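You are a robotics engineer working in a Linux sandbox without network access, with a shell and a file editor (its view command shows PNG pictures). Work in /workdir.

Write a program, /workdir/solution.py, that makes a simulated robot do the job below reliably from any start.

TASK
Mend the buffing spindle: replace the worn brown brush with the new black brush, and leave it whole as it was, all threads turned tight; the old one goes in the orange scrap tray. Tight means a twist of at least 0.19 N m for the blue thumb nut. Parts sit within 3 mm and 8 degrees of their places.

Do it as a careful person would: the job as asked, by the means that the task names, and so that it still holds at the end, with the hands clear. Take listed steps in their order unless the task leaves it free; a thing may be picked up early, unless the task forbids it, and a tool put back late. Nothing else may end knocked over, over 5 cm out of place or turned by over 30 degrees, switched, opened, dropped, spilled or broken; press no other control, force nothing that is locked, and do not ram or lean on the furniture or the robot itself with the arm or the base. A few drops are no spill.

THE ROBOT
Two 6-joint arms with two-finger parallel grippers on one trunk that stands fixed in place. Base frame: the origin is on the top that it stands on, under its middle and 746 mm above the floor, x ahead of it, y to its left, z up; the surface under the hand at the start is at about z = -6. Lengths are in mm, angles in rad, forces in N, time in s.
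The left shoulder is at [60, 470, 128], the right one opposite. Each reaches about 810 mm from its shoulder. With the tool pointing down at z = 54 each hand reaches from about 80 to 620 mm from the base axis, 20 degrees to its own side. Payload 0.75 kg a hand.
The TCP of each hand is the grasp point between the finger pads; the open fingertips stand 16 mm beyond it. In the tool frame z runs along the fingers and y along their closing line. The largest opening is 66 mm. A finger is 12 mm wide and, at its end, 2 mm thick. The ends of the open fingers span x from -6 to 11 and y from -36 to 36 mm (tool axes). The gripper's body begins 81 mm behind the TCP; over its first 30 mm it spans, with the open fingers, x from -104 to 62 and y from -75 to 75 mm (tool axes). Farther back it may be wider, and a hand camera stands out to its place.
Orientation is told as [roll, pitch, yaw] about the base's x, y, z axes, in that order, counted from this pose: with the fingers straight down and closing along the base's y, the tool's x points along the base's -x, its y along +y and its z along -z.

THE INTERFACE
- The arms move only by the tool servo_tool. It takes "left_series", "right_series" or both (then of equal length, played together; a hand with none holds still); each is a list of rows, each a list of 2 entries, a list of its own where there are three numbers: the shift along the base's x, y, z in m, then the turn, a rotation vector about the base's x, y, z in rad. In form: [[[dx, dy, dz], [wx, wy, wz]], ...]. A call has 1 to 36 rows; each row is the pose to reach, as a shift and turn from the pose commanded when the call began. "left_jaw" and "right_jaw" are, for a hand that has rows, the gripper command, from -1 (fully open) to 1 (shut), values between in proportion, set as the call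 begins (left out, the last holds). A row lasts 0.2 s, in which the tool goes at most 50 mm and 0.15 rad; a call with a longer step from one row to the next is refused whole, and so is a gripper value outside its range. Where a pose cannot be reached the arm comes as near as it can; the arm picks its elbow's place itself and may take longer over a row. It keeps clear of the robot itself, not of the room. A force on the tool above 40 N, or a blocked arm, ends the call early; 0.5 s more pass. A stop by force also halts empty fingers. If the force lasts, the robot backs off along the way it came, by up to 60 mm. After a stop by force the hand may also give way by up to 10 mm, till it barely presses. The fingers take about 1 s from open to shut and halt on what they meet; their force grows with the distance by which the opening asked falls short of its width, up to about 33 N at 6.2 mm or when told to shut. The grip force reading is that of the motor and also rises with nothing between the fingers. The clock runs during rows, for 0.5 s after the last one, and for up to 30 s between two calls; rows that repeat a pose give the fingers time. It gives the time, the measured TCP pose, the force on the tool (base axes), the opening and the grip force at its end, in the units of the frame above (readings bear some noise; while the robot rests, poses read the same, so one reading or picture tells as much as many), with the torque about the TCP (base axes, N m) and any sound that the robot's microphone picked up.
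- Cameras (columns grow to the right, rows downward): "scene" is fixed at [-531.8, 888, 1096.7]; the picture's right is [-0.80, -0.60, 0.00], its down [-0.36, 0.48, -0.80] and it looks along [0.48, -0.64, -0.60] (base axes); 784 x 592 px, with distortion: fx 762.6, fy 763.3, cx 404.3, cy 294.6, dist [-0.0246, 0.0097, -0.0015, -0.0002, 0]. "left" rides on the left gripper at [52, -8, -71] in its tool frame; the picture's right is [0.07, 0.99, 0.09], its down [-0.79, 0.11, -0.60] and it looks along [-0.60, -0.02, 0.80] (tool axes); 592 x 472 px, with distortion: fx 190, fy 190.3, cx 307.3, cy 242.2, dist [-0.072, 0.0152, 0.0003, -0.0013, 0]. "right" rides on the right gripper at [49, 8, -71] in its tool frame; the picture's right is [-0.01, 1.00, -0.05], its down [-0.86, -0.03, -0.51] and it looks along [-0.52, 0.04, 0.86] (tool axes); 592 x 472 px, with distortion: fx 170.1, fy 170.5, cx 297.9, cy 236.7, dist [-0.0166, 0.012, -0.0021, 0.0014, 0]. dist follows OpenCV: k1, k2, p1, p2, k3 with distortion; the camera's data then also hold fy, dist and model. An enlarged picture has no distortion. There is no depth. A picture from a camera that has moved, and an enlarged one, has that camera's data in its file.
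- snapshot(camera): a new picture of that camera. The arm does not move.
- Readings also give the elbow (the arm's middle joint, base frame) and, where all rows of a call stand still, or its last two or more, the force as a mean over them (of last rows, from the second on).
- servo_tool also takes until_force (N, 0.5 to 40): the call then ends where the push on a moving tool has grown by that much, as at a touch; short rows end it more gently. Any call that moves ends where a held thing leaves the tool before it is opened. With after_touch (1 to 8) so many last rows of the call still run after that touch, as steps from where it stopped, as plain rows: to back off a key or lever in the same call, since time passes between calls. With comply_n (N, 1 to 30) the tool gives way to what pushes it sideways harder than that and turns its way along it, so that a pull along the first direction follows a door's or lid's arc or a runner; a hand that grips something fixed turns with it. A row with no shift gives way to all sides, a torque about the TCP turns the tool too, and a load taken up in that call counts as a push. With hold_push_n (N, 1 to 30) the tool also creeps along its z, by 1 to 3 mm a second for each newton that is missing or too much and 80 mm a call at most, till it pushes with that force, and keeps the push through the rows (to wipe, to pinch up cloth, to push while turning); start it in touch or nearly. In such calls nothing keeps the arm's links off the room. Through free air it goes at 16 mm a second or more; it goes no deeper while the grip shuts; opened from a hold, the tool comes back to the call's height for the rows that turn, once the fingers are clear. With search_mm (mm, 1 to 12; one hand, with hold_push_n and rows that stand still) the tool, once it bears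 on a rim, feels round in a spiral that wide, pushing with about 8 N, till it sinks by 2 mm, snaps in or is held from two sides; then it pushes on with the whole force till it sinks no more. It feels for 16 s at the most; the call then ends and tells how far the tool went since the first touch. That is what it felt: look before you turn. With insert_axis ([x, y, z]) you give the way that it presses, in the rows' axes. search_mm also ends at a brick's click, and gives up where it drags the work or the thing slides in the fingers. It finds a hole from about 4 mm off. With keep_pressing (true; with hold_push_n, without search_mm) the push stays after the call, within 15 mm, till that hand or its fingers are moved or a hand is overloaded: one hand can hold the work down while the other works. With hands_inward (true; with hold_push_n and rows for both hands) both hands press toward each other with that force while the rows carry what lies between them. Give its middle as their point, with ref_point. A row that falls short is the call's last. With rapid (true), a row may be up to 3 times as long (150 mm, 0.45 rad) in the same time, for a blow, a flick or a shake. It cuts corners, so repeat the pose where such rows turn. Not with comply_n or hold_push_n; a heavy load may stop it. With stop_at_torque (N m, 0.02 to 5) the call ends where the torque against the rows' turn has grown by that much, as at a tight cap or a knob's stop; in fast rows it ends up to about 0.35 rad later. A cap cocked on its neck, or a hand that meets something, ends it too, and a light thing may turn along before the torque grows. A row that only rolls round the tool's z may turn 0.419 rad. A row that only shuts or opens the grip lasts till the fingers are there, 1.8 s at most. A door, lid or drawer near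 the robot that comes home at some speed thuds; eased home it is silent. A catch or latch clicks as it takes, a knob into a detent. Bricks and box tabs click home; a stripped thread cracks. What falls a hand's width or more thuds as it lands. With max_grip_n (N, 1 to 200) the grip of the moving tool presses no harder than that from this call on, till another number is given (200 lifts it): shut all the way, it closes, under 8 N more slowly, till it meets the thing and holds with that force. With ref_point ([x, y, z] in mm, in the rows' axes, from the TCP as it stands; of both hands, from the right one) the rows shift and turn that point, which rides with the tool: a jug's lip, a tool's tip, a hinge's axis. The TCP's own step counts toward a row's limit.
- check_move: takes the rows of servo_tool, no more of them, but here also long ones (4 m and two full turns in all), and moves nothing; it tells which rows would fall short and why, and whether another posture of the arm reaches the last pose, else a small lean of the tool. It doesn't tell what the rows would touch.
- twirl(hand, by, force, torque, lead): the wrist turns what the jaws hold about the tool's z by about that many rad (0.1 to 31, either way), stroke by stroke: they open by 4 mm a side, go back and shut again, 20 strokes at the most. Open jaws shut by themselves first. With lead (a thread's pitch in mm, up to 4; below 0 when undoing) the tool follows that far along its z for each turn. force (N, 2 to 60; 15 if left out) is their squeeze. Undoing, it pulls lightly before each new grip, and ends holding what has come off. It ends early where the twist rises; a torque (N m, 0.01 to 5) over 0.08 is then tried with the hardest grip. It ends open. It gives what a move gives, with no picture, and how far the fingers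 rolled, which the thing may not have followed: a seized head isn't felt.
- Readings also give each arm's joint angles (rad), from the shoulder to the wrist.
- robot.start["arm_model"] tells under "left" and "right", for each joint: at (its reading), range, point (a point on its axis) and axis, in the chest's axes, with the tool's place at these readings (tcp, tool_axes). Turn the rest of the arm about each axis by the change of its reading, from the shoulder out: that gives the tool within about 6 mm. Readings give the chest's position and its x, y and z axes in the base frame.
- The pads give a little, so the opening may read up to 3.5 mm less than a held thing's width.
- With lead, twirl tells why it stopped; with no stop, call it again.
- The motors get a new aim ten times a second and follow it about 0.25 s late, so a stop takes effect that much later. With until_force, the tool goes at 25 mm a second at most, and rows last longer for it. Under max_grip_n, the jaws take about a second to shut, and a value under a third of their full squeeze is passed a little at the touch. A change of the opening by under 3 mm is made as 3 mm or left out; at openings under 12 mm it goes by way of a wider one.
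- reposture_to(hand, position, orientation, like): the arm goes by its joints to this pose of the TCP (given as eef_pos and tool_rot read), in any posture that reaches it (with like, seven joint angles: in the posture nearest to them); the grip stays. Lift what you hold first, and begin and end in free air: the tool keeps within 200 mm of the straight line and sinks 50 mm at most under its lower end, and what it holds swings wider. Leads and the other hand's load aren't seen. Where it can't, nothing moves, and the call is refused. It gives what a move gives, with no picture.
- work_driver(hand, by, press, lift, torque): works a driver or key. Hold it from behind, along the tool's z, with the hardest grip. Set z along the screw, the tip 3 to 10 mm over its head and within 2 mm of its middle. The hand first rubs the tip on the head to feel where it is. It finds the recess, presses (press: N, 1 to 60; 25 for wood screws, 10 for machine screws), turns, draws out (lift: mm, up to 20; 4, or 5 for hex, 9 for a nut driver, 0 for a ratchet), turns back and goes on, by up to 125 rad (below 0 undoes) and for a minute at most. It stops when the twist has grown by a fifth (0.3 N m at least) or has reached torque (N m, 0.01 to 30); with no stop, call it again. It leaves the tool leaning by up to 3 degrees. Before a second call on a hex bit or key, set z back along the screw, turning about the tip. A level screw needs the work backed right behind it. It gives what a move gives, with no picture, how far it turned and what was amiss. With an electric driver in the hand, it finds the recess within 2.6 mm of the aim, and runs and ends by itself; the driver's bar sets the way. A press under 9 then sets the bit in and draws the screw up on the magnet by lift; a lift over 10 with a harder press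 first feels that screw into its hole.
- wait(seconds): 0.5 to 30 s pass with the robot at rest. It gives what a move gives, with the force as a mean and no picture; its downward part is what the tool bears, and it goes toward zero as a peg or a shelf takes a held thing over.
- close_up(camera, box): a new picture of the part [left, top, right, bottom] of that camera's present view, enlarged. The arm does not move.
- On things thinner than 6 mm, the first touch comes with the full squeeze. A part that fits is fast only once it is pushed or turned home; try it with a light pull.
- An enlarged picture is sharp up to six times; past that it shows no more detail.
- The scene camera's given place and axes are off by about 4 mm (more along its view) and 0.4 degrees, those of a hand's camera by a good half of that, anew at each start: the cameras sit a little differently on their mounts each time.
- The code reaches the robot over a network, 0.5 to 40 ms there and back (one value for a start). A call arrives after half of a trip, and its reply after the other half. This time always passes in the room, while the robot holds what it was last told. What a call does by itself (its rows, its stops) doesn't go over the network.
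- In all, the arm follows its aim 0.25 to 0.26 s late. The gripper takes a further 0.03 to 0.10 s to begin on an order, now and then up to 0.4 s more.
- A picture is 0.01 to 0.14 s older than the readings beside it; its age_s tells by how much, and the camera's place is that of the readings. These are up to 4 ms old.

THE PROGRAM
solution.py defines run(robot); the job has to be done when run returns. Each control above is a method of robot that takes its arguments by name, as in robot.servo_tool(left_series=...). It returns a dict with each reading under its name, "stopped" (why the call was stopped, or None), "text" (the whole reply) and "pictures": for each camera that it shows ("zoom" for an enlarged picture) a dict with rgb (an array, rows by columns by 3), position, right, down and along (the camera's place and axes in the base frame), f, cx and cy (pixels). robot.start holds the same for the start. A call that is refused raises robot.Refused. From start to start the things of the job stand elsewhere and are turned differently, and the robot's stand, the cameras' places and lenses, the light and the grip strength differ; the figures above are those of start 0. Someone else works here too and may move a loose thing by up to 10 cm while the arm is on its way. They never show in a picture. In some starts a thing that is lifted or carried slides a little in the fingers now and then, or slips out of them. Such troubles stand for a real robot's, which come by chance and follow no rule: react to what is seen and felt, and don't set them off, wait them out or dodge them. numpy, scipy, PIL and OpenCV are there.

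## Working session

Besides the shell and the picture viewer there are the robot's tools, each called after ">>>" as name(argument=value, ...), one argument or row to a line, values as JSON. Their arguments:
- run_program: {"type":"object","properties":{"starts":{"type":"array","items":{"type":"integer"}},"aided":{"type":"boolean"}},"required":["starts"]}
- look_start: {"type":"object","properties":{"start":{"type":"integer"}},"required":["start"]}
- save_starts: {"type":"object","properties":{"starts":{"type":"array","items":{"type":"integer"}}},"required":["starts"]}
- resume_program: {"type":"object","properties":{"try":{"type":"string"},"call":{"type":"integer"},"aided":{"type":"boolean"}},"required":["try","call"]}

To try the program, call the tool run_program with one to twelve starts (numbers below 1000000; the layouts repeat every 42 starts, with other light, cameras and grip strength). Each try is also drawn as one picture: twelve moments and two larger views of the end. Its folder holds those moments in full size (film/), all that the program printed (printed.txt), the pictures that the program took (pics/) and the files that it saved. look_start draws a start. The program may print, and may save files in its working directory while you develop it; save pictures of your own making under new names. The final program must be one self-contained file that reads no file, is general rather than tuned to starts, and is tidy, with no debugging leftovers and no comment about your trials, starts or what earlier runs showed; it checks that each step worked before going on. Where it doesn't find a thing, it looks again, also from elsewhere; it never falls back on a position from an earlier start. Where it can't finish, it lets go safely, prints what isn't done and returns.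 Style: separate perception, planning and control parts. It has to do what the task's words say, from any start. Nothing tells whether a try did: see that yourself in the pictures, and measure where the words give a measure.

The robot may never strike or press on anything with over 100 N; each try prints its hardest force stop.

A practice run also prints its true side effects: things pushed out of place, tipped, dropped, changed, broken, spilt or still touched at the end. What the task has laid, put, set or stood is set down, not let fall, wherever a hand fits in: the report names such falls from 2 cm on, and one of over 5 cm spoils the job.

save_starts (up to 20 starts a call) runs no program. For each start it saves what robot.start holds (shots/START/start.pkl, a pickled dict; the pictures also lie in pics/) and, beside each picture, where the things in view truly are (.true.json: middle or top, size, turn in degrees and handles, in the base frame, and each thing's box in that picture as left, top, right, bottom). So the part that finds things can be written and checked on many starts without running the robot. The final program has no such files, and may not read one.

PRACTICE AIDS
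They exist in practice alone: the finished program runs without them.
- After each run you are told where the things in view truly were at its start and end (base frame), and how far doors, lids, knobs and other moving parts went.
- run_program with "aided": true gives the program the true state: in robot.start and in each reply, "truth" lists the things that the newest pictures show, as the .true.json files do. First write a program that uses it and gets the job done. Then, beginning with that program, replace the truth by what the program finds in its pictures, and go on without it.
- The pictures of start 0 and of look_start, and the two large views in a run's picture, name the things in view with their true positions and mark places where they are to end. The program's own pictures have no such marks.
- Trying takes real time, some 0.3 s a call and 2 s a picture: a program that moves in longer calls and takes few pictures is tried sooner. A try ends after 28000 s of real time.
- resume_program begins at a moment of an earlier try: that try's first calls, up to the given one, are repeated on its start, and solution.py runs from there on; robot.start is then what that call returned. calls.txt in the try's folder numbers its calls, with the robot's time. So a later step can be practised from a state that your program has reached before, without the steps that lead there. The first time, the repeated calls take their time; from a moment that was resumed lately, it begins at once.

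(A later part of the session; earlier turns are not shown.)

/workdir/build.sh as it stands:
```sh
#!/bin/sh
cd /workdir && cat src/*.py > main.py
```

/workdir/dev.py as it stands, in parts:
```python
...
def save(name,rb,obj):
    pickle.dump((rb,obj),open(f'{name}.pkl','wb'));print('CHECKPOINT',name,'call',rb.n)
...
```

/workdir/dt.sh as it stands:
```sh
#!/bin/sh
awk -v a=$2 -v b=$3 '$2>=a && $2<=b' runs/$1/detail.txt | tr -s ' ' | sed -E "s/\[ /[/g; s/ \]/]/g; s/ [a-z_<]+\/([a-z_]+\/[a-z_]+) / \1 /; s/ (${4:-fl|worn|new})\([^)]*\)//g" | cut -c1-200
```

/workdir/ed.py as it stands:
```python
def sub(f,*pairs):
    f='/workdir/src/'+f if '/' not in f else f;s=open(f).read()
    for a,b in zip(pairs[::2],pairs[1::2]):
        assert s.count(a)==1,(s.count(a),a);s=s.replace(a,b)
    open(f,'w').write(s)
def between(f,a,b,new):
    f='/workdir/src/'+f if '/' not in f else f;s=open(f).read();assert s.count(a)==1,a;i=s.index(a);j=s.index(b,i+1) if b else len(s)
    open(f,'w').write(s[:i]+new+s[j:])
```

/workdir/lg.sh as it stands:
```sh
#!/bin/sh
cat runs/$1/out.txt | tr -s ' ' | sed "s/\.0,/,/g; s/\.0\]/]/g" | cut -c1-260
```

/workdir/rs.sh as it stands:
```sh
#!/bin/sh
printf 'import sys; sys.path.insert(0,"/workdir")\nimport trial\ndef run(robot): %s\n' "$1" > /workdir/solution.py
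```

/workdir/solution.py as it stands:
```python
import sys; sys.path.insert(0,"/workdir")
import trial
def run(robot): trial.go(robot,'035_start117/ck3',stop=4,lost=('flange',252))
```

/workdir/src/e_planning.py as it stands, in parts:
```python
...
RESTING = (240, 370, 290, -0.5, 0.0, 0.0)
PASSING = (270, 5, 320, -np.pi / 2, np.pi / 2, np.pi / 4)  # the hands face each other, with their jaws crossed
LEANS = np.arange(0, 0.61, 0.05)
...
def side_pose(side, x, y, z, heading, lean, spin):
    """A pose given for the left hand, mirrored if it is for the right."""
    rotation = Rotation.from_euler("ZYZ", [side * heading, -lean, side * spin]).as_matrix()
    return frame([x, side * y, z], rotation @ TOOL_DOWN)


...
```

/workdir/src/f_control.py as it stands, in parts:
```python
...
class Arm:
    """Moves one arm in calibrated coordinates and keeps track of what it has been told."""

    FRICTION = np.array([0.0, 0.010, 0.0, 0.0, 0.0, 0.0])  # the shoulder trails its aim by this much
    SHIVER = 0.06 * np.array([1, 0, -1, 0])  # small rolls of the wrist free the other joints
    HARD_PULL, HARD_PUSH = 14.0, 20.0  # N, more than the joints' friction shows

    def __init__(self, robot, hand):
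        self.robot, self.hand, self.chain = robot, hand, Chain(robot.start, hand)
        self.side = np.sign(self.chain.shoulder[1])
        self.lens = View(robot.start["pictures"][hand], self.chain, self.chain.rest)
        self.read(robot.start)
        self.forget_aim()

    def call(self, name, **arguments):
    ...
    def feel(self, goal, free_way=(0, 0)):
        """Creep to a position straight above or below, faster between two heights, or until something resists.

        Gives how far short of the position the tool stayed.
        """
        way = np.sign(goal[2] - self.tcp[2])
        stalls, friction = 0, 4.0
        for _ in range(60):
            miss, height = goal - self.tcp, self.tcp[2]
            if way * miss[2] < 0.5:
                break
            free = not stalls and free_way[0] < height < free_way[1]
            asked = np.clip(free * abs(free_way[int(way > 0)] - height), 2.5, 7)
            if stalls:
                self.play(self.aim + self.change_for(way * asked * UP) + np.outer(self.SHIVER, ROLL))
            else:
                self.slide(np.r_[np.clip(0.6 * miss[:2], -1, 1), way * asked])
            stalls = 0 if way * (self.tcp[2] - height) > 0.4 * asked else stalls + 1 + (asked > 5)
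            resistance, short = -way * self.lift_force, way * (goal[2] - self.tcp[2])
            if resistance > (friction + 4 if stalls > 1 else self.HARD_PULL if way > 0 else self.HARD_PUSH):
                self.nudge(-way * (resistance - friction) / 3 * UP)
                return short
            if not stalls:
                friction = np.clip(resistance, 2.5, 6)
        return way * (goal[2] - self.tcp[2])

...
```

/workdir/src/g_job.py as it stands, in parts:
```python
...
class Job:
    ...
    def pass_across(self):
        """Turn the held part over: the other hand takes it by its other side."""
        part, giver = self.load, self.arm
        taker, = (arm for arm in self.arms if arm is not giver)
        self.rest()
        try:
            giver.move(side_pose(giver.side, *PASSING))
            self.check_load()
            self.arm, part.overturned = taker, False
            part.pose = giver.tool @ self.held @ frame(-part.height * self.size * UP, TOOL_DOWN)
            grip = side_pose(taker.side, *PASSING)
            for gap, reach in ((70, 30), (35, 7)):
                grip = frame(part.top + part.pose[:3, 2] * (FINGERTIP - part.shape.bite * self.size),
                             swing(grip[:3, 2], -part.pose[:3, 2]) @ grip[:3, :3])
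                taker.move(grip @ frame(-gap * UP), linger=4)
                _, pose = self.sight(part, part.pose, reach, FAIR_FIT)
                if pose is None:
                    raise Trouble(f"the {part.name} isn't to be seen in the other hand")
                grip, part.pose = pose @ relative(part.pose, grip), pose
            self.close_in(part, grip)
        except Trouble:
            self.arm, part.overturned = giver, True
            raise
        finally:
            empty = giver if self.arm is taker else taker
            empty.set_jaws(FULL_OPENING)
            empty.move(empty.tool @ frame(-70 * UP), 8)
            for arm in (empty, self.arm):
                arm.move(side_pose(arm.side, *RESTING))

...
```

```bash
cd /workdir; ./lg.sh $(ls runs | tail -1) | cut -c1-220 | head -40
```

```text
386 == 3 taking off the flange call 256 nut(198,143,6 t0) fl(218,222,4 t180) worn(354,87,86 t0) new(288,295,28 t1) SP(354,87,67 t0 y-32) TRAY(334,-188,13 t0) BOARD(328,286,8 t0)
390 lowfit #0 0.31 [11.5 -1. 2.3] 
390 lowfit #1 0.30 [18.6 5.3 6.7] 
394 measure l flange FAIL [196.4 227.4 9.4] None 
399 lowfit #2 0.42 [ 5. -6.2 -1.8] 
399 lowfit #3 0.49 [ 3.1 -2.9 2.8] 
403 lowfit #4 0.57 [ 0.4 -11.6 0.2] 
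409 lowfit #6 0.57 [-2.9 5.1 15.8] 
415 measure l flange [222.4 220.5 11.6] d [-1.2 5.3 13.1] t0.4 k0.979 miss0.0 
422 grasp [0.2 0.1 7.3] lean 0.00 w37.3 
435 inhand True [ 0.5 -0.1 6.6] [-0.1 -0.9] 0.93 fl(272,-6,317 t91)
Trouble in taking off the flange: the fingers didn't get round the flange
476 inhand True [ 0.4 -0. 6.6] [-0.1 -0.4] 0.95 fl(197,224,44 t179)
489 lowered 1.9 [200. 224.1 17.9] F [3, 3, 13, 17, 2] fl(194,226,4 t180)
491 released 
494 lowfit #15 0.62 [-3. -1.5 7.8] 
499 measure l flange [199.1 224.8 11.1] d [-0.4 0.4 -0.2] t2.5 k1.004 miss-0.0 
511 grasp [-0.6 0.2 7.5] lean 0.00 w36.8 
524 inhand True [-0.6 -0. 6.6] [-0.8 -1.4] 0.90 fl(275,-4,314 t91)
Trouble in taking off the flange: the fingers didn't get round the flange
566 inhand True [-0.6 0. 6.8] [-0.4 -0.5] 0.92 fl(194,227,41 t179)
579 lowered 0.3 [199.6 224.7 16.5] F [1, 8, 16, 19, 4] fl(194,226,4 t180)
582 released 
585 lowfit #24 0.60 [-3.4 -0.9 9.2] 
590 measure l flange [198.8 224.9 11.2] d [-0.8 0.8 1.6] t2.6 k1.000 miss-0.3 
602 grasp [0.2 0.2 7.7] lean 0.00 w36.8 
614 inhand True [ 0. -0.1 7. ] [-0.6 -0.9] 0.88 fl(271,-4,316 t91)
Trouble in taking off the flange: the fingers missed the flange
658 inhand True [ 0.1 -0.1 7. ] [-0.5 -0.3] 0.93 fl(195,226,44 t179)
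673 lowered 1.3 [200.6 223.4 17.6] F [0, 12, 15, 19, 10] fl(196,225,4 t180)
676 released 
678 lowfit #33 0.61 [-2.7 -1.9 8.5] 
684 measure l flange [200.1 223.5 11. ] d [-0.3 0.1 0.4] t2.5 k1.002 miss0.1 
696 grasp [-0.4 0.2 6. ] lean 0.00 w36.7 
708 inhand True [-0.5 -0.1 5.4] [-0.4 -1. ] 0.92 fl(279,0,321 t90)
Trouble in taking off the flange: the fingers missed the flange
755 inhand True [-0.5 -0.1 5.5] [-0.3 -0.2] 0.97 fl(199,227,45 t179)
770 lowered 0.8 [200.6 223.6 15.5] F [0, 13, 19, 19, 5] fl(196,225,4 t180)
772 released 
775 lowfit #42 0.63 [-2.8 -1.9 8.6] 
```

```bash
cd /workdir; ./dt.sh 037_start117 422 476 'worn|new|nut|SP|TRAY|BOARD' | cut -c1-150; ./dt.sh 037_start117 622 645 'worn|new|nut|SP|TRAY|BOARD' | cut -c1-150; python -c "
from PIL import Image
Image.open('runs/037_start117/fits0.jpg').crop((0,238,1776,952)).save('v/a.jpg')"
```

```text
279 422 squeez/set_ja [222.4 220.2 19.] [0. 0.] q-0.0 lag [0 2 4 -2 -1 1] F [0 -1 2] M-0.04 w37.3 fl(217,222,4 t180 y-174)
280 426 pick_u/slide [220.7 222.1 43.6] [-0.2 0.1] q-0.0 lag [0 -62 -20 1 90 -13] F [0 0 -5] M-0.07 w37.3 fl(216,224,29 t180 y-174)
281 427 travel/rise_t [220.7 221. 181.7] [-0.1 -0.2] q-0.0 lag [1 -177 -281 2 481 -3] F [0 -1 -4] M0.02 w37.3 fl(217,224,167 t180 y-174)
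282 430 go/travel [238.1 370.9 291.1] [0.4 0.] q-0.0 lag [-482 -277 -102 -4 402 0] F [0 -1 -3] M-0.05 w37.3 fl(234,374,276 t179 y-145)
283 435 take/pass_a [275.4 5.7 318.2] [0.5 -57.3] q-1.3 lag [385 505 126 1987 -1060 -1340] F [-3 5 0] M0.12 w37.3 fl(272,-6,317 t91 y-179)
285 440 take/pass_a [279.5 -93.8 309.8] [-0. 57.3] q-1.3 lag [174 333 356 1886 -839 -1304] F [-2 -2 1] M-0.15 w66.0
287 443 take/pass_a [273.1 -58.2 312.9] [-1.2 57.3] q-1.4 lag [93 64 -65 41 -73 -26] F [-4 -4 0] M0.22 w66.0
289 444 close_/set_ja [273.9 -57.3 313.2] [-1.1 57.3] q-1.4 lag [-5 5 6 -15 -3 13] F [-5 -4 -1] M0.08 w36.0
290 447 close_/settle [272. -38.5 312.1] [-0.9 57.3] q-1.4 lag [44 50 -24 59 -28 -50] F [0 0 1] M0.13 w36.0
291 449 close_/settle [272.2 -38.5 312.7] [-0.9 57.3] q-1.4 lag [-3 0 7 -20 -5 20] F [2 1 -4] M0.14 w36.0
292 451 close_/settle [272.9 -38.5 314.2] [-0.5 57.3] q-1.4 lag [1 18 13 2 -2 -14] F [0 2 -4] M-0.04 w36.0
294 454 pass_a/close_ [277. -25.7 314.4] [-0.4 57.3] q-1.4 lag [22 57 -29 7 -25 0] F [-4 -7 -1] M0.05 w36.0 fl(274,-5,317 t91 y-179)
295 456 pass_a/close_ [278.8 -25.2 316.] [0. 57.3] q-1.4 lag [-8 4 12 0 -3 -11] F [-2 -8 -1] M0.14 w36.0 fl(276,-4,319 t90 y-179)
296 458 pass_a/set_ja [275.2 -24.1 321.4] [-0.3 57.2] q-1.4 lag [-12 5 11 9 4 -10] F [-3 -6 3] M-0.15 w65.3 fl(283,-3,315 t91 y-178)
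297 460 take/pass_a [272.4 -90.2 316.3] [-0.8 57.2] q-1.4 lag [-166 -139 182 -95 147 45] F [6 6 0] M-0.20 w66.0 fl(272,-7,315 t90 y-179)
298 465 take/pass_a [240.6 -371.2 287.] [-0.4 -0.1] q-0.0 lag [-197 -290 -335 -1938 811 1343] F [-1 -2 -4] M0.01 w66.0
299 470 take/pass_a [235.2 366.8 291.4] [-0.5 -0.9] q-0.0 lag [-379 -483 -105 -1980 1052 1342] F [2 -1 -1] M-0.01 w37.2 fl(231,370,276 t179 y-146)
300 471 clear_/roll [235. 367.5 292.2] [-0.2 -0.8] q0.0 lag [4 11 9 1 -2 20] F [2 -2 1] M0.01 w37.2 fl(231,370,277 t179 y-145)
301 473 travel/rise_t [200.6 225.6 183.1] [-0.8 -0.2] q-0.0 lag [528 266 164 -1 -404 -22] F [0 0 1] M0.00 w37.2 fl(197,228,168 t179 y-177)
302 476 go/travel [202. 222.5 58.7] [-0.7 -0.6] q-0.0 lag [3 171 274 5 -441 -11] F [0 0 2] M-0.03 w37.2 fl(197,224,44 t179 y-177)
382 622 take/pass_a [270.3 -57.3 313.4] [-1.5 57.2] q-1.4 lag [87 65 -52 53 -75 -29] F [-3 -4 0] M0.22 w65.9
384 624 close_/set_ja [271.2 -56.8 314.7] [-1.1 57.2] q-1.4 lag [2 3 13 4 -2 -3] F [-2 -4 0] M0.21 w35.9
385 626 close_/settle [272.7 -37.4 311.8] [0.2 57.3] q-1.4 lag [52 40 -29 35 -72 -31] F [-1 -2 0] M0.13 w35.9
386 628 close_/settle [272.1 -37.1 314.3] [-0.1 57.3] q-1.4 lag [1 4 11 6 2 -5] F [1 0 -1] M0.14 w35.9
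388 631 pass_a/close_ [272.3 -20.9 310.7] [0.1 57.3] q-1.4 lag [33 51 -31 9 -41 -5] F [-1 -2 1] M0.05 w35.9
389 634 pass_a/close_ [272.1 -21.3 312.5] [-0. 57.3] q-1.4 lag [-2 6 12 2 3 -5] F [0 1 -3] M-0.24 w36.0 fl(271,-5,318 t91 y-179)
390 639 squeez/set_ja [272.1 -21.4 312.4] [-0.1 57.3] q-1.4 lag [-4 23 12 -10 -2 3] F [4 2 -3] M0.05 w33.6 fl(270,-5,318 t91 y-179)
391 641 pass_a/set_ja [279.7 -25.4 312.2] [1.1 57.3] q-1.5 lag [-20 22 16 -3 -3 -19] F [6 1 -4] M0.13 w64.8 fl(265,-8,322 t90 y-180)
392 643 take/pass_a [271.1 -88.8 315.5] [0.1 57.2] q-1.4 lag [-157 -131 183 -92 138 42] F [4 6 0] M-0.21 w65.6 fl(269,-6,321 t90 y-179)
```

View /workdir/v/a.jpg

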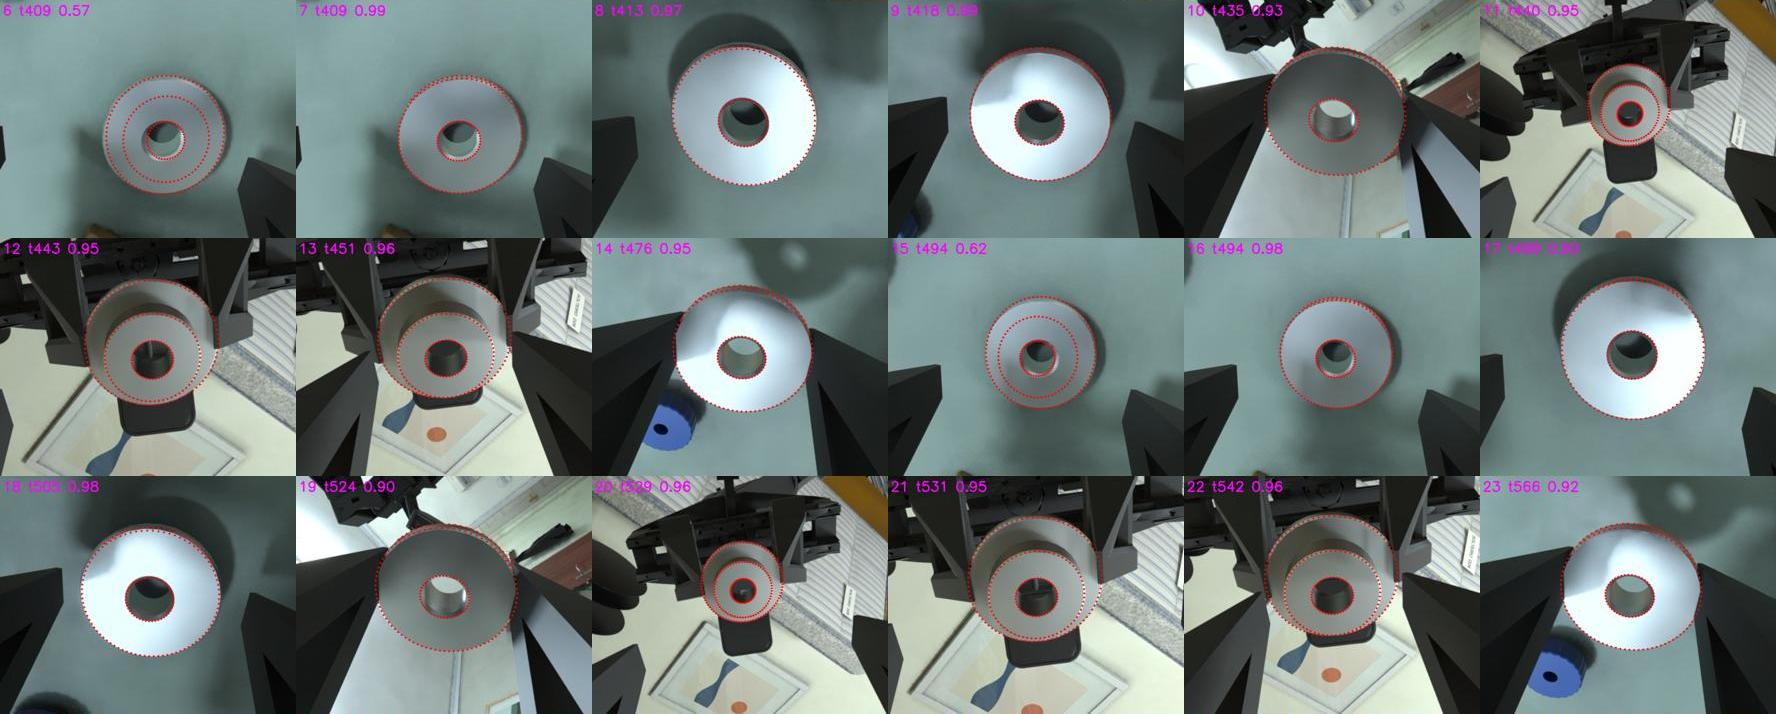

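```bash
cd /workdir; python - <<'E'
from ed import *
sub('e_planning.py','np.pi / 2, np.pi / 4)  # the hands face each other, with their jaws crossed','np.pi / 2, 0.1)  # the hands face each other')
sub('g_job.py','grip = side_pose(taker.side, *PASSING)\n','grip = side_pose(taker.side, *PASSING[:5], PASSING[5] + np.pi / 2)\n')
E
./build.sh
```

```text
(no output)
```

>>> resume_program(
  try="035_start117",
  call=252,
  aided=true,
)

```text
start 117: the program ran to its end; ended at 563 s after 98 calls; force stops 0; side effects: none; picture: runs/038_start117/film.png
truly, at the start (base frame, mm): buffing spindle middle [354.0, 87.0, 67.0], turned -32.0 degrees; cotton buffing wheel middle [354.0, 87.0, 39.0], turned -32.0 degrees; steel spacer middle [354.0, 87.0, 59.0], turned -32.0 degrees; new black brush middle [288.0, 295.0, 28.0], turned -36.0 degrees; clamp flange middle [354.0, 87.0, 114.0], turned -32.0 degrees; blue thumb nut middle [354.0, 87.0, 128.0], turned -32.0 degrees; worn brown brush middle [354.0, 87.0, 86.0], turned -32.0 degrees; scrap top [334.0, -188.0, 2.0], turned -67.0 degrees; orange scrap tray middle [334.0, -188.0, 13.0], turned -67.0 degrees; brush board middle [328.0, 286.0, 8.0], turned -88.0 degrees; leaflet middle [582.0, 131.0, 130.0], turned -87.0 degrees; red lead middle [296.0, -432.0, 0.0]
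truly, at the end (base frame, mm): buffing spindle middle [354.0, 87.0, 67.0], turned -32.0 degrees; cotton buffing wheel middle [354.0, 87.0, 39.0], turned -32.0 degrees; steel spacer middle [354.0, 87.0, 59.0], turned -32.0 degrees; new black brush middle [288.0, 295.0, 28.0], turned -36.0 degrees; clamp flange middle [200.0, 230.0, 4.0], turned -78.0 degrees; blue thumb nut middle [198.0, 143.0, 6.0], turned -175.0 degrees; worn brown brush middle [354.0, 87.0, 86.0], turned -32.0 degrees; scrap top [334.0, -188.0, 2.0], turned -67.0 degrees; brush board middle [328.0, 286.0, 8.0], turned -88.0 degrees; red plug middle [192.0, -439.0, 3.0], turned -86.0 degrees; red lead middle [296.0, -432.0, 0.0]; red plug middle [232.0, -486.0, 3.0], turned 93.0 degrees; orange scrap tray middle [334.0, -188.0, 13.0], turned -67.0 degrees; leaflet middle [582.0, 131.0, 130.0], turned -87.0 degrees; white lead middle [292.0, 634.0, 0.0]
```

```bash
cd /workdir; r=$(ls runs | tail -1); ./lg.sh $r | grep -v lowfit | cut -c1-120 | head -24;  ./dt.sh $r 446 472 'worn|new|nut|SP|TRAY|BOARD' | cut -c1-150
```

```text
386 == 3 taking off the flange call 256 nut(198,143,6 t0) fl(218,222,4 t180) worn(354,87,86 t0) new(288,295,28 t1) SP(35
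394 measure l flange FAIL [196.4 227.4 9.4] None 
411 measure l flange [222.2 220.3 11. ] d [-1.5 5.2 12.4] t1.3 k0.999 miss-0.2 
420 grasp [ 0.2 -0.2 5.9] lean 0.00 w37.3 
434 inhand True [-0.7 -0.3 6. ] [-0.1 -1.6] 0.96 fl(268,-5,317 t90)
481 inhand True [-0.4 0. 7.4] [0.8 0.1] 0.81 fl(218,-3,48 t1)
495 lowered 1.6 [217.7 -3. 18.4] F [2, 5, 13, 13, 11] fl(218,-2,4 t0)
498 released fl(216,-2,4 t0)
515 measure l flange [219.6 -3.1 10.3] d [ 1.9 -0.4 -0.6] t0.4 k0.995 miss-0.1 
531 grasp [-1. -0.5 7. ] lean 0.00 w25.4 
535 taken [218. -0.2 37.7] F -3.7 fl(216,0,25 t0)
541 inhand True [-2.3 0.2 7.1] [0.2 0.1] 0.88 fl(199,227,48 t0)
560 lowered 1.8 [199.5 225.4 18. ] F [0, 5, 18, 26, 2] fl(195,225,4 t0)
563 released fl(200,230,4 t0)
563 == 4 putting the worn brush in the tray call 350 
The spindle is mended, with the nut tightened to 0.00 N m.
290 447 close_/settle [269.2 -35.7 313.9] [-0.4 57.3] q-0.5 lag [-3 0 12 -9 -2 2] F [1 0 -2] M-0.13 w36.0
291 450 close_/settle [268.4 -35.8 314.3] [-0.8 57.3] q-0.5 lag [-1 20 13 -7 3 2] F [1 2 -2] M-0.13 w36.0
292 452 close_/settle [270.4 -37.3 317.2] [-0.3 57.3] q-0.5 lag [-1 17 13 -3 -7 -8] F [3 3 -2] M-0.11 w36.0
293 454 close_/settle [269.3 -37.2 318.2] [-0.6 57.3] q-0.5 lag [1 21 12 -4 5 -1] F [-2 -1 -1] M-0.12 w36.0
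295 457 pass_a/close_ [271.2 -20.3 312.5] [-0.1 57.3] q-0.5 lag [34 54 -26 25 -36 -34] F [-1 -4 -1] M0.26 w35.9 fl(269,-5,317 t89 y-178)
296 459 pass_a/close_ [268.8 -20.9 314.4] [-0.6 57.3] q-0.5 lag [-1 3 14 -12 0 18] F [1 1 -4] M0.10 w36.0 fl(268,-5,318 t89 y-178)
297 460 squeez/set_ja [269.1 -21.5 316.5] [-0.6 57.3] q-0.5 lag [-3 20 16 -3 -1 -2] F [2 0 -4] M0.09 w25.1 fl(268,-5,317 t90 y-179)
298 462 pass_a/set_ja [271.9 3.6 319.3] [0.2 -57.3] q-2.0 lag [-1 12 6 3 -6 -10] F [-1 3 0] M-0.01 w66.0
299 464 take/pass_a [268.9 73.2 323.4] [-0.1 -57.3] q-2.0 lag [-147 -158 186 -87 132 46] F [5 -6 0] M0.19 w66.0
300 470 take/pass_a [236.3 370.8 289.3] [-0.2 0.] q-0.0 lag [-240 -302 -283 -1906 916 1986] F [-2 1 -4] M-0.04 w66.0
```

```bash
cd /workdir; cat > t13.py <<'E'
import re,glob,numpy as np
from collections import Counter
free=[];fin=[];big=[]
for d in sorted(glob.glob('runs/03[0135]*')):
    seq=[]
    for l in open(d+'/detail.txt'):
        if 'feel' in l:
            b=re.findall(r'\[([^\]]*)\]',l);seq.append((float(b[0].split()[2]),int(b[3].split()[2]),'nudge' in l,l.split()[1]))
        if seq and('feel' not in l or seq[-1][2]):
            if seq[-1][2] and seq[0][0]>seq[-1][0]+10:
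                for a,b in zip(seq,seq[1:]):
                    if b[0]>seq[-1][0]+2.5:
                        free.append((b[1],a[0]-b[0]<1))
                        if b[1]>=10: big.append((d[5:],b[3],b[1],round(a[0]-b[0],1),round(b[0]-seq[-1][0]),int(seq[-1][0])))
                fin.append(max(s[1] for s in seq))
            seq=[]
print(sorted(Counter(f for f,s in free if not s).items())[-12:]);print(sorted(Counter(f for f,s in free if s).items())[-12:]);print(sorted(Counter(fin).items()));print(big[:25])
E
python t13.py
```

```text
[(-5, 4), (-4, 9), (-3, 16), (-2, 57), (-1, 59), (0, 124), (1, 168), (2, 237), (3, 101), (4, 12), (5, 2), (11, 1)]
[(-5, 2), (-4, 1), (-3, 1), (-2, 1), (-1, 4), (0, 10), (1, 10), (2, 6), (3, 3), (4, 2), (5, 1), (16, 1)]
[(7, 8), (8, 11), (9, 11), (10, 7), (11, 14), (12, 5), (13, 13), (14, 17), (15, 9), (16, 10), (17, 10), (18, 1), (19, 1), (20, 2), (21, 3), (22, 2), (23, 1), (24, 1), (25, 1), (26, 1)]
[('031_start9', '302', 11, 1.6, 4, 8), ('031_start9', '304', 16, 0.6, 3, 8)]
```

```bash
cd /workdir; python - <<'E'
from ed import *
sub('f_control.py',"    HARD_PULL, HARD_PUSH = 14.0, 20.0  # N, more than the joints' friction shows\n","    TOUCH = (10.0, 7.0, 4.0)  # N beyond the friction that mean a touch: on the move, after one stall, after more\n",
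"resistance > (friction + 4 if stalls > 1 else self.HARD_PULL if way > 0 else self.HARD_PUSH):","resistance > friction + self.TOUCH[min(stalls, 2)]:")
E
./build.sh; for s in 120 111; do grep -m1 "recove/clear_" runs/035_start$s/detail.txt | cut -c1-40; done;  ./rs.sh "trial.go(robot,'035_start120/ck3',stop=4,lost=('flange',0))"
```

```text
198 310 recove/clear_/roll [212.6 219.1 
162 260 recove/clear_/roll [166.4 186.8 
```

>>> resume_program(
  try="035_start120",
  call=198,
  aided=true,
)

```text
start 120: the program ran to its end; ended at 485 s after 95 calls; force stops 0; side effects: none; picture: runs/039_start120/film.png
truly, at the start (base frame, mm): buffing spindle middle [298.0, 126.0, 66.0], turned -88.0 degrees; cotton buffing wheel middle [298.0, 126.0, 37.0], turned -88.0 degrees; steel spacer middle [298.0, 126.0, 57.0], turned -88.0 degrees; new black brush middle [314.0, 297.0, 25.0], turned -15.0 degrees; clamp flange middle [298.0, 126.0, 113.0], turned -88.0 degrees; blue thumb nut middle [298.0, 126.0, 131.0], turned -178.0 degrees; worn brown brush middle [298.0, 126.0, 85.0], turned -88.0 degrees; scrap top [362.0, -153.0, -2.0], turned -100.0 degrees; brush board middle [314.0, 334.0, 5.0], turned -92.0 degrees; orange scrap tray middle [362.0, -153.0, 8.0], turned -100.0 degrees; leaflet middle [592.0, 117.0, 126.0], turned -86.0 degrees
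truly, at the end (base frame, mm): buffing spindle middle [298.0, 125.0, 66.0], turned -88.0 degrees; cotton buffing wheel middle [298.0, 125.0, 37.0], turned -88.0 degrees; steel spacer middle [298.0, 125.0, 57.0], turned -88.0 degrees; new black brush middle [314.0, 297.0, 25.0], turned -15.0 degrees; clamp flange middle [199.0, 241.0, 1.0], turned -34.0 degrees; blue thumb nut middle [139.0, 170.0, 2.0], turned 114.0 degrees; worn brown brush middle [298.0, 125.0, 85.0], turned -88.0 degrees; scrap top [362.0, -153.0, -2.0], turned -100.0 degrees; brush board middle [314.0, 334.0, 5.0], turned -92.0 degrees; red plug middle [307.0, -406.0, -1.0], turned 134.0 degrees; red plug middle [242.0, -473.0, -1.0], turned -107.0 degrees; red lead middle [355.0, -482.0, -4.0]; orange scrap tray middle [362.0, -153.0, 8.0], turned -100.0 degrees; leaflet middle [592.0, 117.0, 126.0], turned -86.0 degrees
```

```bash
cd /workdir; r=$(ls runs | tail -1); ./lg.sh $r | grep -v lowfit | cut -c1-120 | head -30; ./rs.sh "trial.go(robot,'035_start111/ck2',stop=3,lost=('nut',0))"
```

```text
313 == 3 taking off the flange call 4 nut(139,170,2 t0) fl(248,179,8 t138) worn(298,125,85 t0) new(314,297,25 t1) SP(298
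320 measure l flange FAIL [212.4 219.1 8.6] None 
341 measure l flange [247.6 181.4 14.2] d [-1.2 1.3 2.6] t38.6 k0.975 miss-0.4 
354 grasp [-0.2 -1. 6.5] lean 0.67 w39.0 
367 inhand True [ 0.5 -0.7 6.6] [ 3.5 -0.7] 0.97 fl(274,-6,317 t86)
410 inhand True [-0.3 0.2 8.3] [1.1 0.5] 0.85 fl(242,-21,46 t1)
422 lowered -0.5 [239.6 -28.9 16.5] F [0, 1, 7, 14, 11] fl(240,-27,1 t0)
424 released fl(243,-30,1 t0)
440 measure l flange [242.6 -30.8 8.1] d [ 3.2 -2.1 -0.1] t0.6 k1.015 miss0.3 
455 grasp [-0.1 0.6 6.4] lean 0.00 w25.8 
458 taken [242.3 -30.6 35.3] F -4.0 fl(242,-30,21 t1)
465 inhand True [-0.2 -0.1 7. ] [0.4 0.3] 0.87 fl(194,240,46 t1)
482 lowered -1.6 [198.4 237.1 14.1] F [1, 2, 11, 18, 6] fl(195,237,1 t0)
485 released fl(199,241,1 t0)
485 == 4 putting the worn brush in the tray call 95 
The spindle is mended, with the nut tightened to 0.00 N m.
```

>>> resume_program(
  try="035_start111",
  call=162,
  aided=true,
)

```text
start 111: the program ran to its end; ended at 380 s after 78 calls; force stops 0; side effects: the hand isn't clear of bs nut; picture: runs/040_start111/film.png
truly, at the start (base frame, mm): buffing spindle middle [286.0, 69.0, 66.0], turned -112.0 degrees; cotton buffing wheel middle [286.0, 69.0, 37.0], turned -112.0 degrees; new black brush middle [431.0, 282.0, 25.0], turned 34.0 degrees; clamp flange middle [286.0, 69.0, 113.0], turned -112.0 degrees; blue thumb nut middle [286.0, 69.0, 129.0], turned -138.0 degrees; worn brown brush middle [286.0, 69.0, 84.0], turned -112.0 degrees; scrap top [354.0, -237.0, -2.0], turned -100.0 degrees; orange scrap tray middle [354.0, -237.0, 9.0], turned -100.0 degrees; brush board middle [385.0, 284.0, 6.0], turned -85.0 degrees; leaflet middle [620.0, 115.0, 127.0], turned -90.0 degrees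; red plug middle [279.0, -474.0, 0.0], turned 27.0 degrees
truly, at the end (base frame, mm): buffing spindle middle [286.0, 69.0, 66.0], turned -111.0 degrees; cotton buffing wheel middle [286.0, 69.0, 37.0], turned -111.0 degrees; new black brush middle [431.0, 282.0, 25.0], turned 34.0 degrees; clamp flange middle [286.0, 68.0, 113.0], turned -100.0 degrees; blue thumb nut middle [225.0, 227.0, 3.0], turned 13.0 degrees; worn brown brush middle [286.0, 68.0, 84.0], turned -107.0 degrees; scrap top [354.0, -237.0, -2.0], turned -100.0 degrees; brush board middle [385.0, 284.0, 6.0], turned -85.0 degrees; white lead middle [308.0, 517.0, -3.0]; red plug middle [279.0, -474.0, 0.0], turned 27.0 degrees; red plug middle [215.0, -530.0, 0.0], turned 37.0 degrees; orange scrap tray middle [354.0, -237.0, 9.0], turned -100.0 degrees; white plug middle [219.0, 585.0, 0.0], turned -141.0 degrees; red lead middle [308.0, -570.0, -5.0]; white plug middle [306.0, 610.0, 0.0], turned 28.0 degrees; leaflet middle [620.0, 115.0, 127.0], turned -90.0 degrees
```

```bash
cd /workdir; r=$(ls runs | tail -1); ./lg.sh $r | grep -v lowfit | cut -c1-120 | head -24
```

```text
263 == 2 taking off the nut call 4 nut(171,388,3 t0) fl(286,69,113 t0) worn(286,69,84 t0) new(431,282,25 t1) SP(286,69,6
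270 measure l thumb nut FAIL [166.4 186.7 11.8] None 
286 !! left [179.5 379.1 54.9] left hand out of reach, approached as far as the arm can: row 2 (row 2: the arm would mee
287 !! left [180. 380.7 54.8] left hand out of reach, approached as far as the arm can: row 5 (row 5: the arm would meet
288 measure l thumb nut [170.6 387.7 11.4] d [-0. -0.7 -1.1] t0.4 k1.003 miss0.0 
299 grasp [ 1.7 -0.8 5.8] lean 0.41 w32.9 
309 inhand True [1.2 0. 6.5] [23.3 -0.2] 0.99 nut(232,219,45 t0)
314 lowered 26.8 [232.9 216.8 45. ] F [-4, 2, 8, 20, 13] nut(233,219,32 t1)
323 inhand True [-0.3 0.1 6. ] [22.5 0.7] 0.99 nut(137,134,50 t1)
339 lowered -1.7 [134.9 138.4 15.8] F [2, 0, 1, 10, 4] nut(136,141,3 t3)
341 released nut(136,142,3 t0)
348 measure l thumb nut [134.3 141.3 11.2] d [-0.2 0.7 1. ] t0.3 k1.004 miss0.1 
356 grasp [-1. -0.2 2.7] lean 0.01 w30.6 
360 taken [133.8 144.3 37.9] F -3.5 nut(136,143,27 t0)
365 inhand True [-2.3 0.2 3.7] [-1. 0.3] 0.96 nut(226,227,45 t0)
377 lowered -1.6 [223. 226.4 13.9] F [1, 1, 3, 13, 2] nut(225,227,3 t0)
380 released 
380 == 3 taking off the flange call 78 
The spindle is mended, with the nut tightened to 0.00 N m.
```

```bash
cd /workdir; ls; wc -l src/*; cat build.sh; cat sm.sh lg.sh
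```

```text
__pycache__
build.sh
ctl.py
dev.py
dt.sh
ed.py
kin.py
lg.sh
main.py
mont.py
old
pics
rs.sh
runs
shots
slips.py
sm.sh
solution.py
src
start0
stub.py
t10.py
t11.py
t12.py
t13.py
t2.py
t3.py
t4.py
t5.py
t6.py
t7.py
t8.py
t9.py
t_cal.py
tilts.py
tl.py
trial.py
tw.py
v
  119 src/a_geometry.py
  151 src/b_views.py
  133 src/c_rims.py
   58 src/d_colours.py
  139 src/e_planning.py
  184 src/f_control.py
  646 src/g_job.py
 1430 total
#!/bin/sh
cd /workdir && cat src/*.py > main.py
#!/bin/sh
for d in runs/$1*; do echo "## $d"; ./lg.sh $(basename $d)/ 2>/dev/null >/dev/null; cat $d/out.txt | tr -s ' ' | grep -E 'INJECT|Trouble|FAIL|Not done|mended|Error|File|!!|inhand False|undone|twist stop|lowered ([3-9]|[0-9][0-9])' | grep -v 'torque grew' | sed -E 's/ (fl|worn|new)\([^)]*\) (fl|worn|new)\([^)]*\) SP/ SP/' | cut -c1-${2:-150} | head -${3:-14}; done
#!/bin/sh
cat runs/$1/out.txt | tr -s ' ' | sed "s/\.0,/,/g; s/\.0\]/]/g" | cut -c1-260
```

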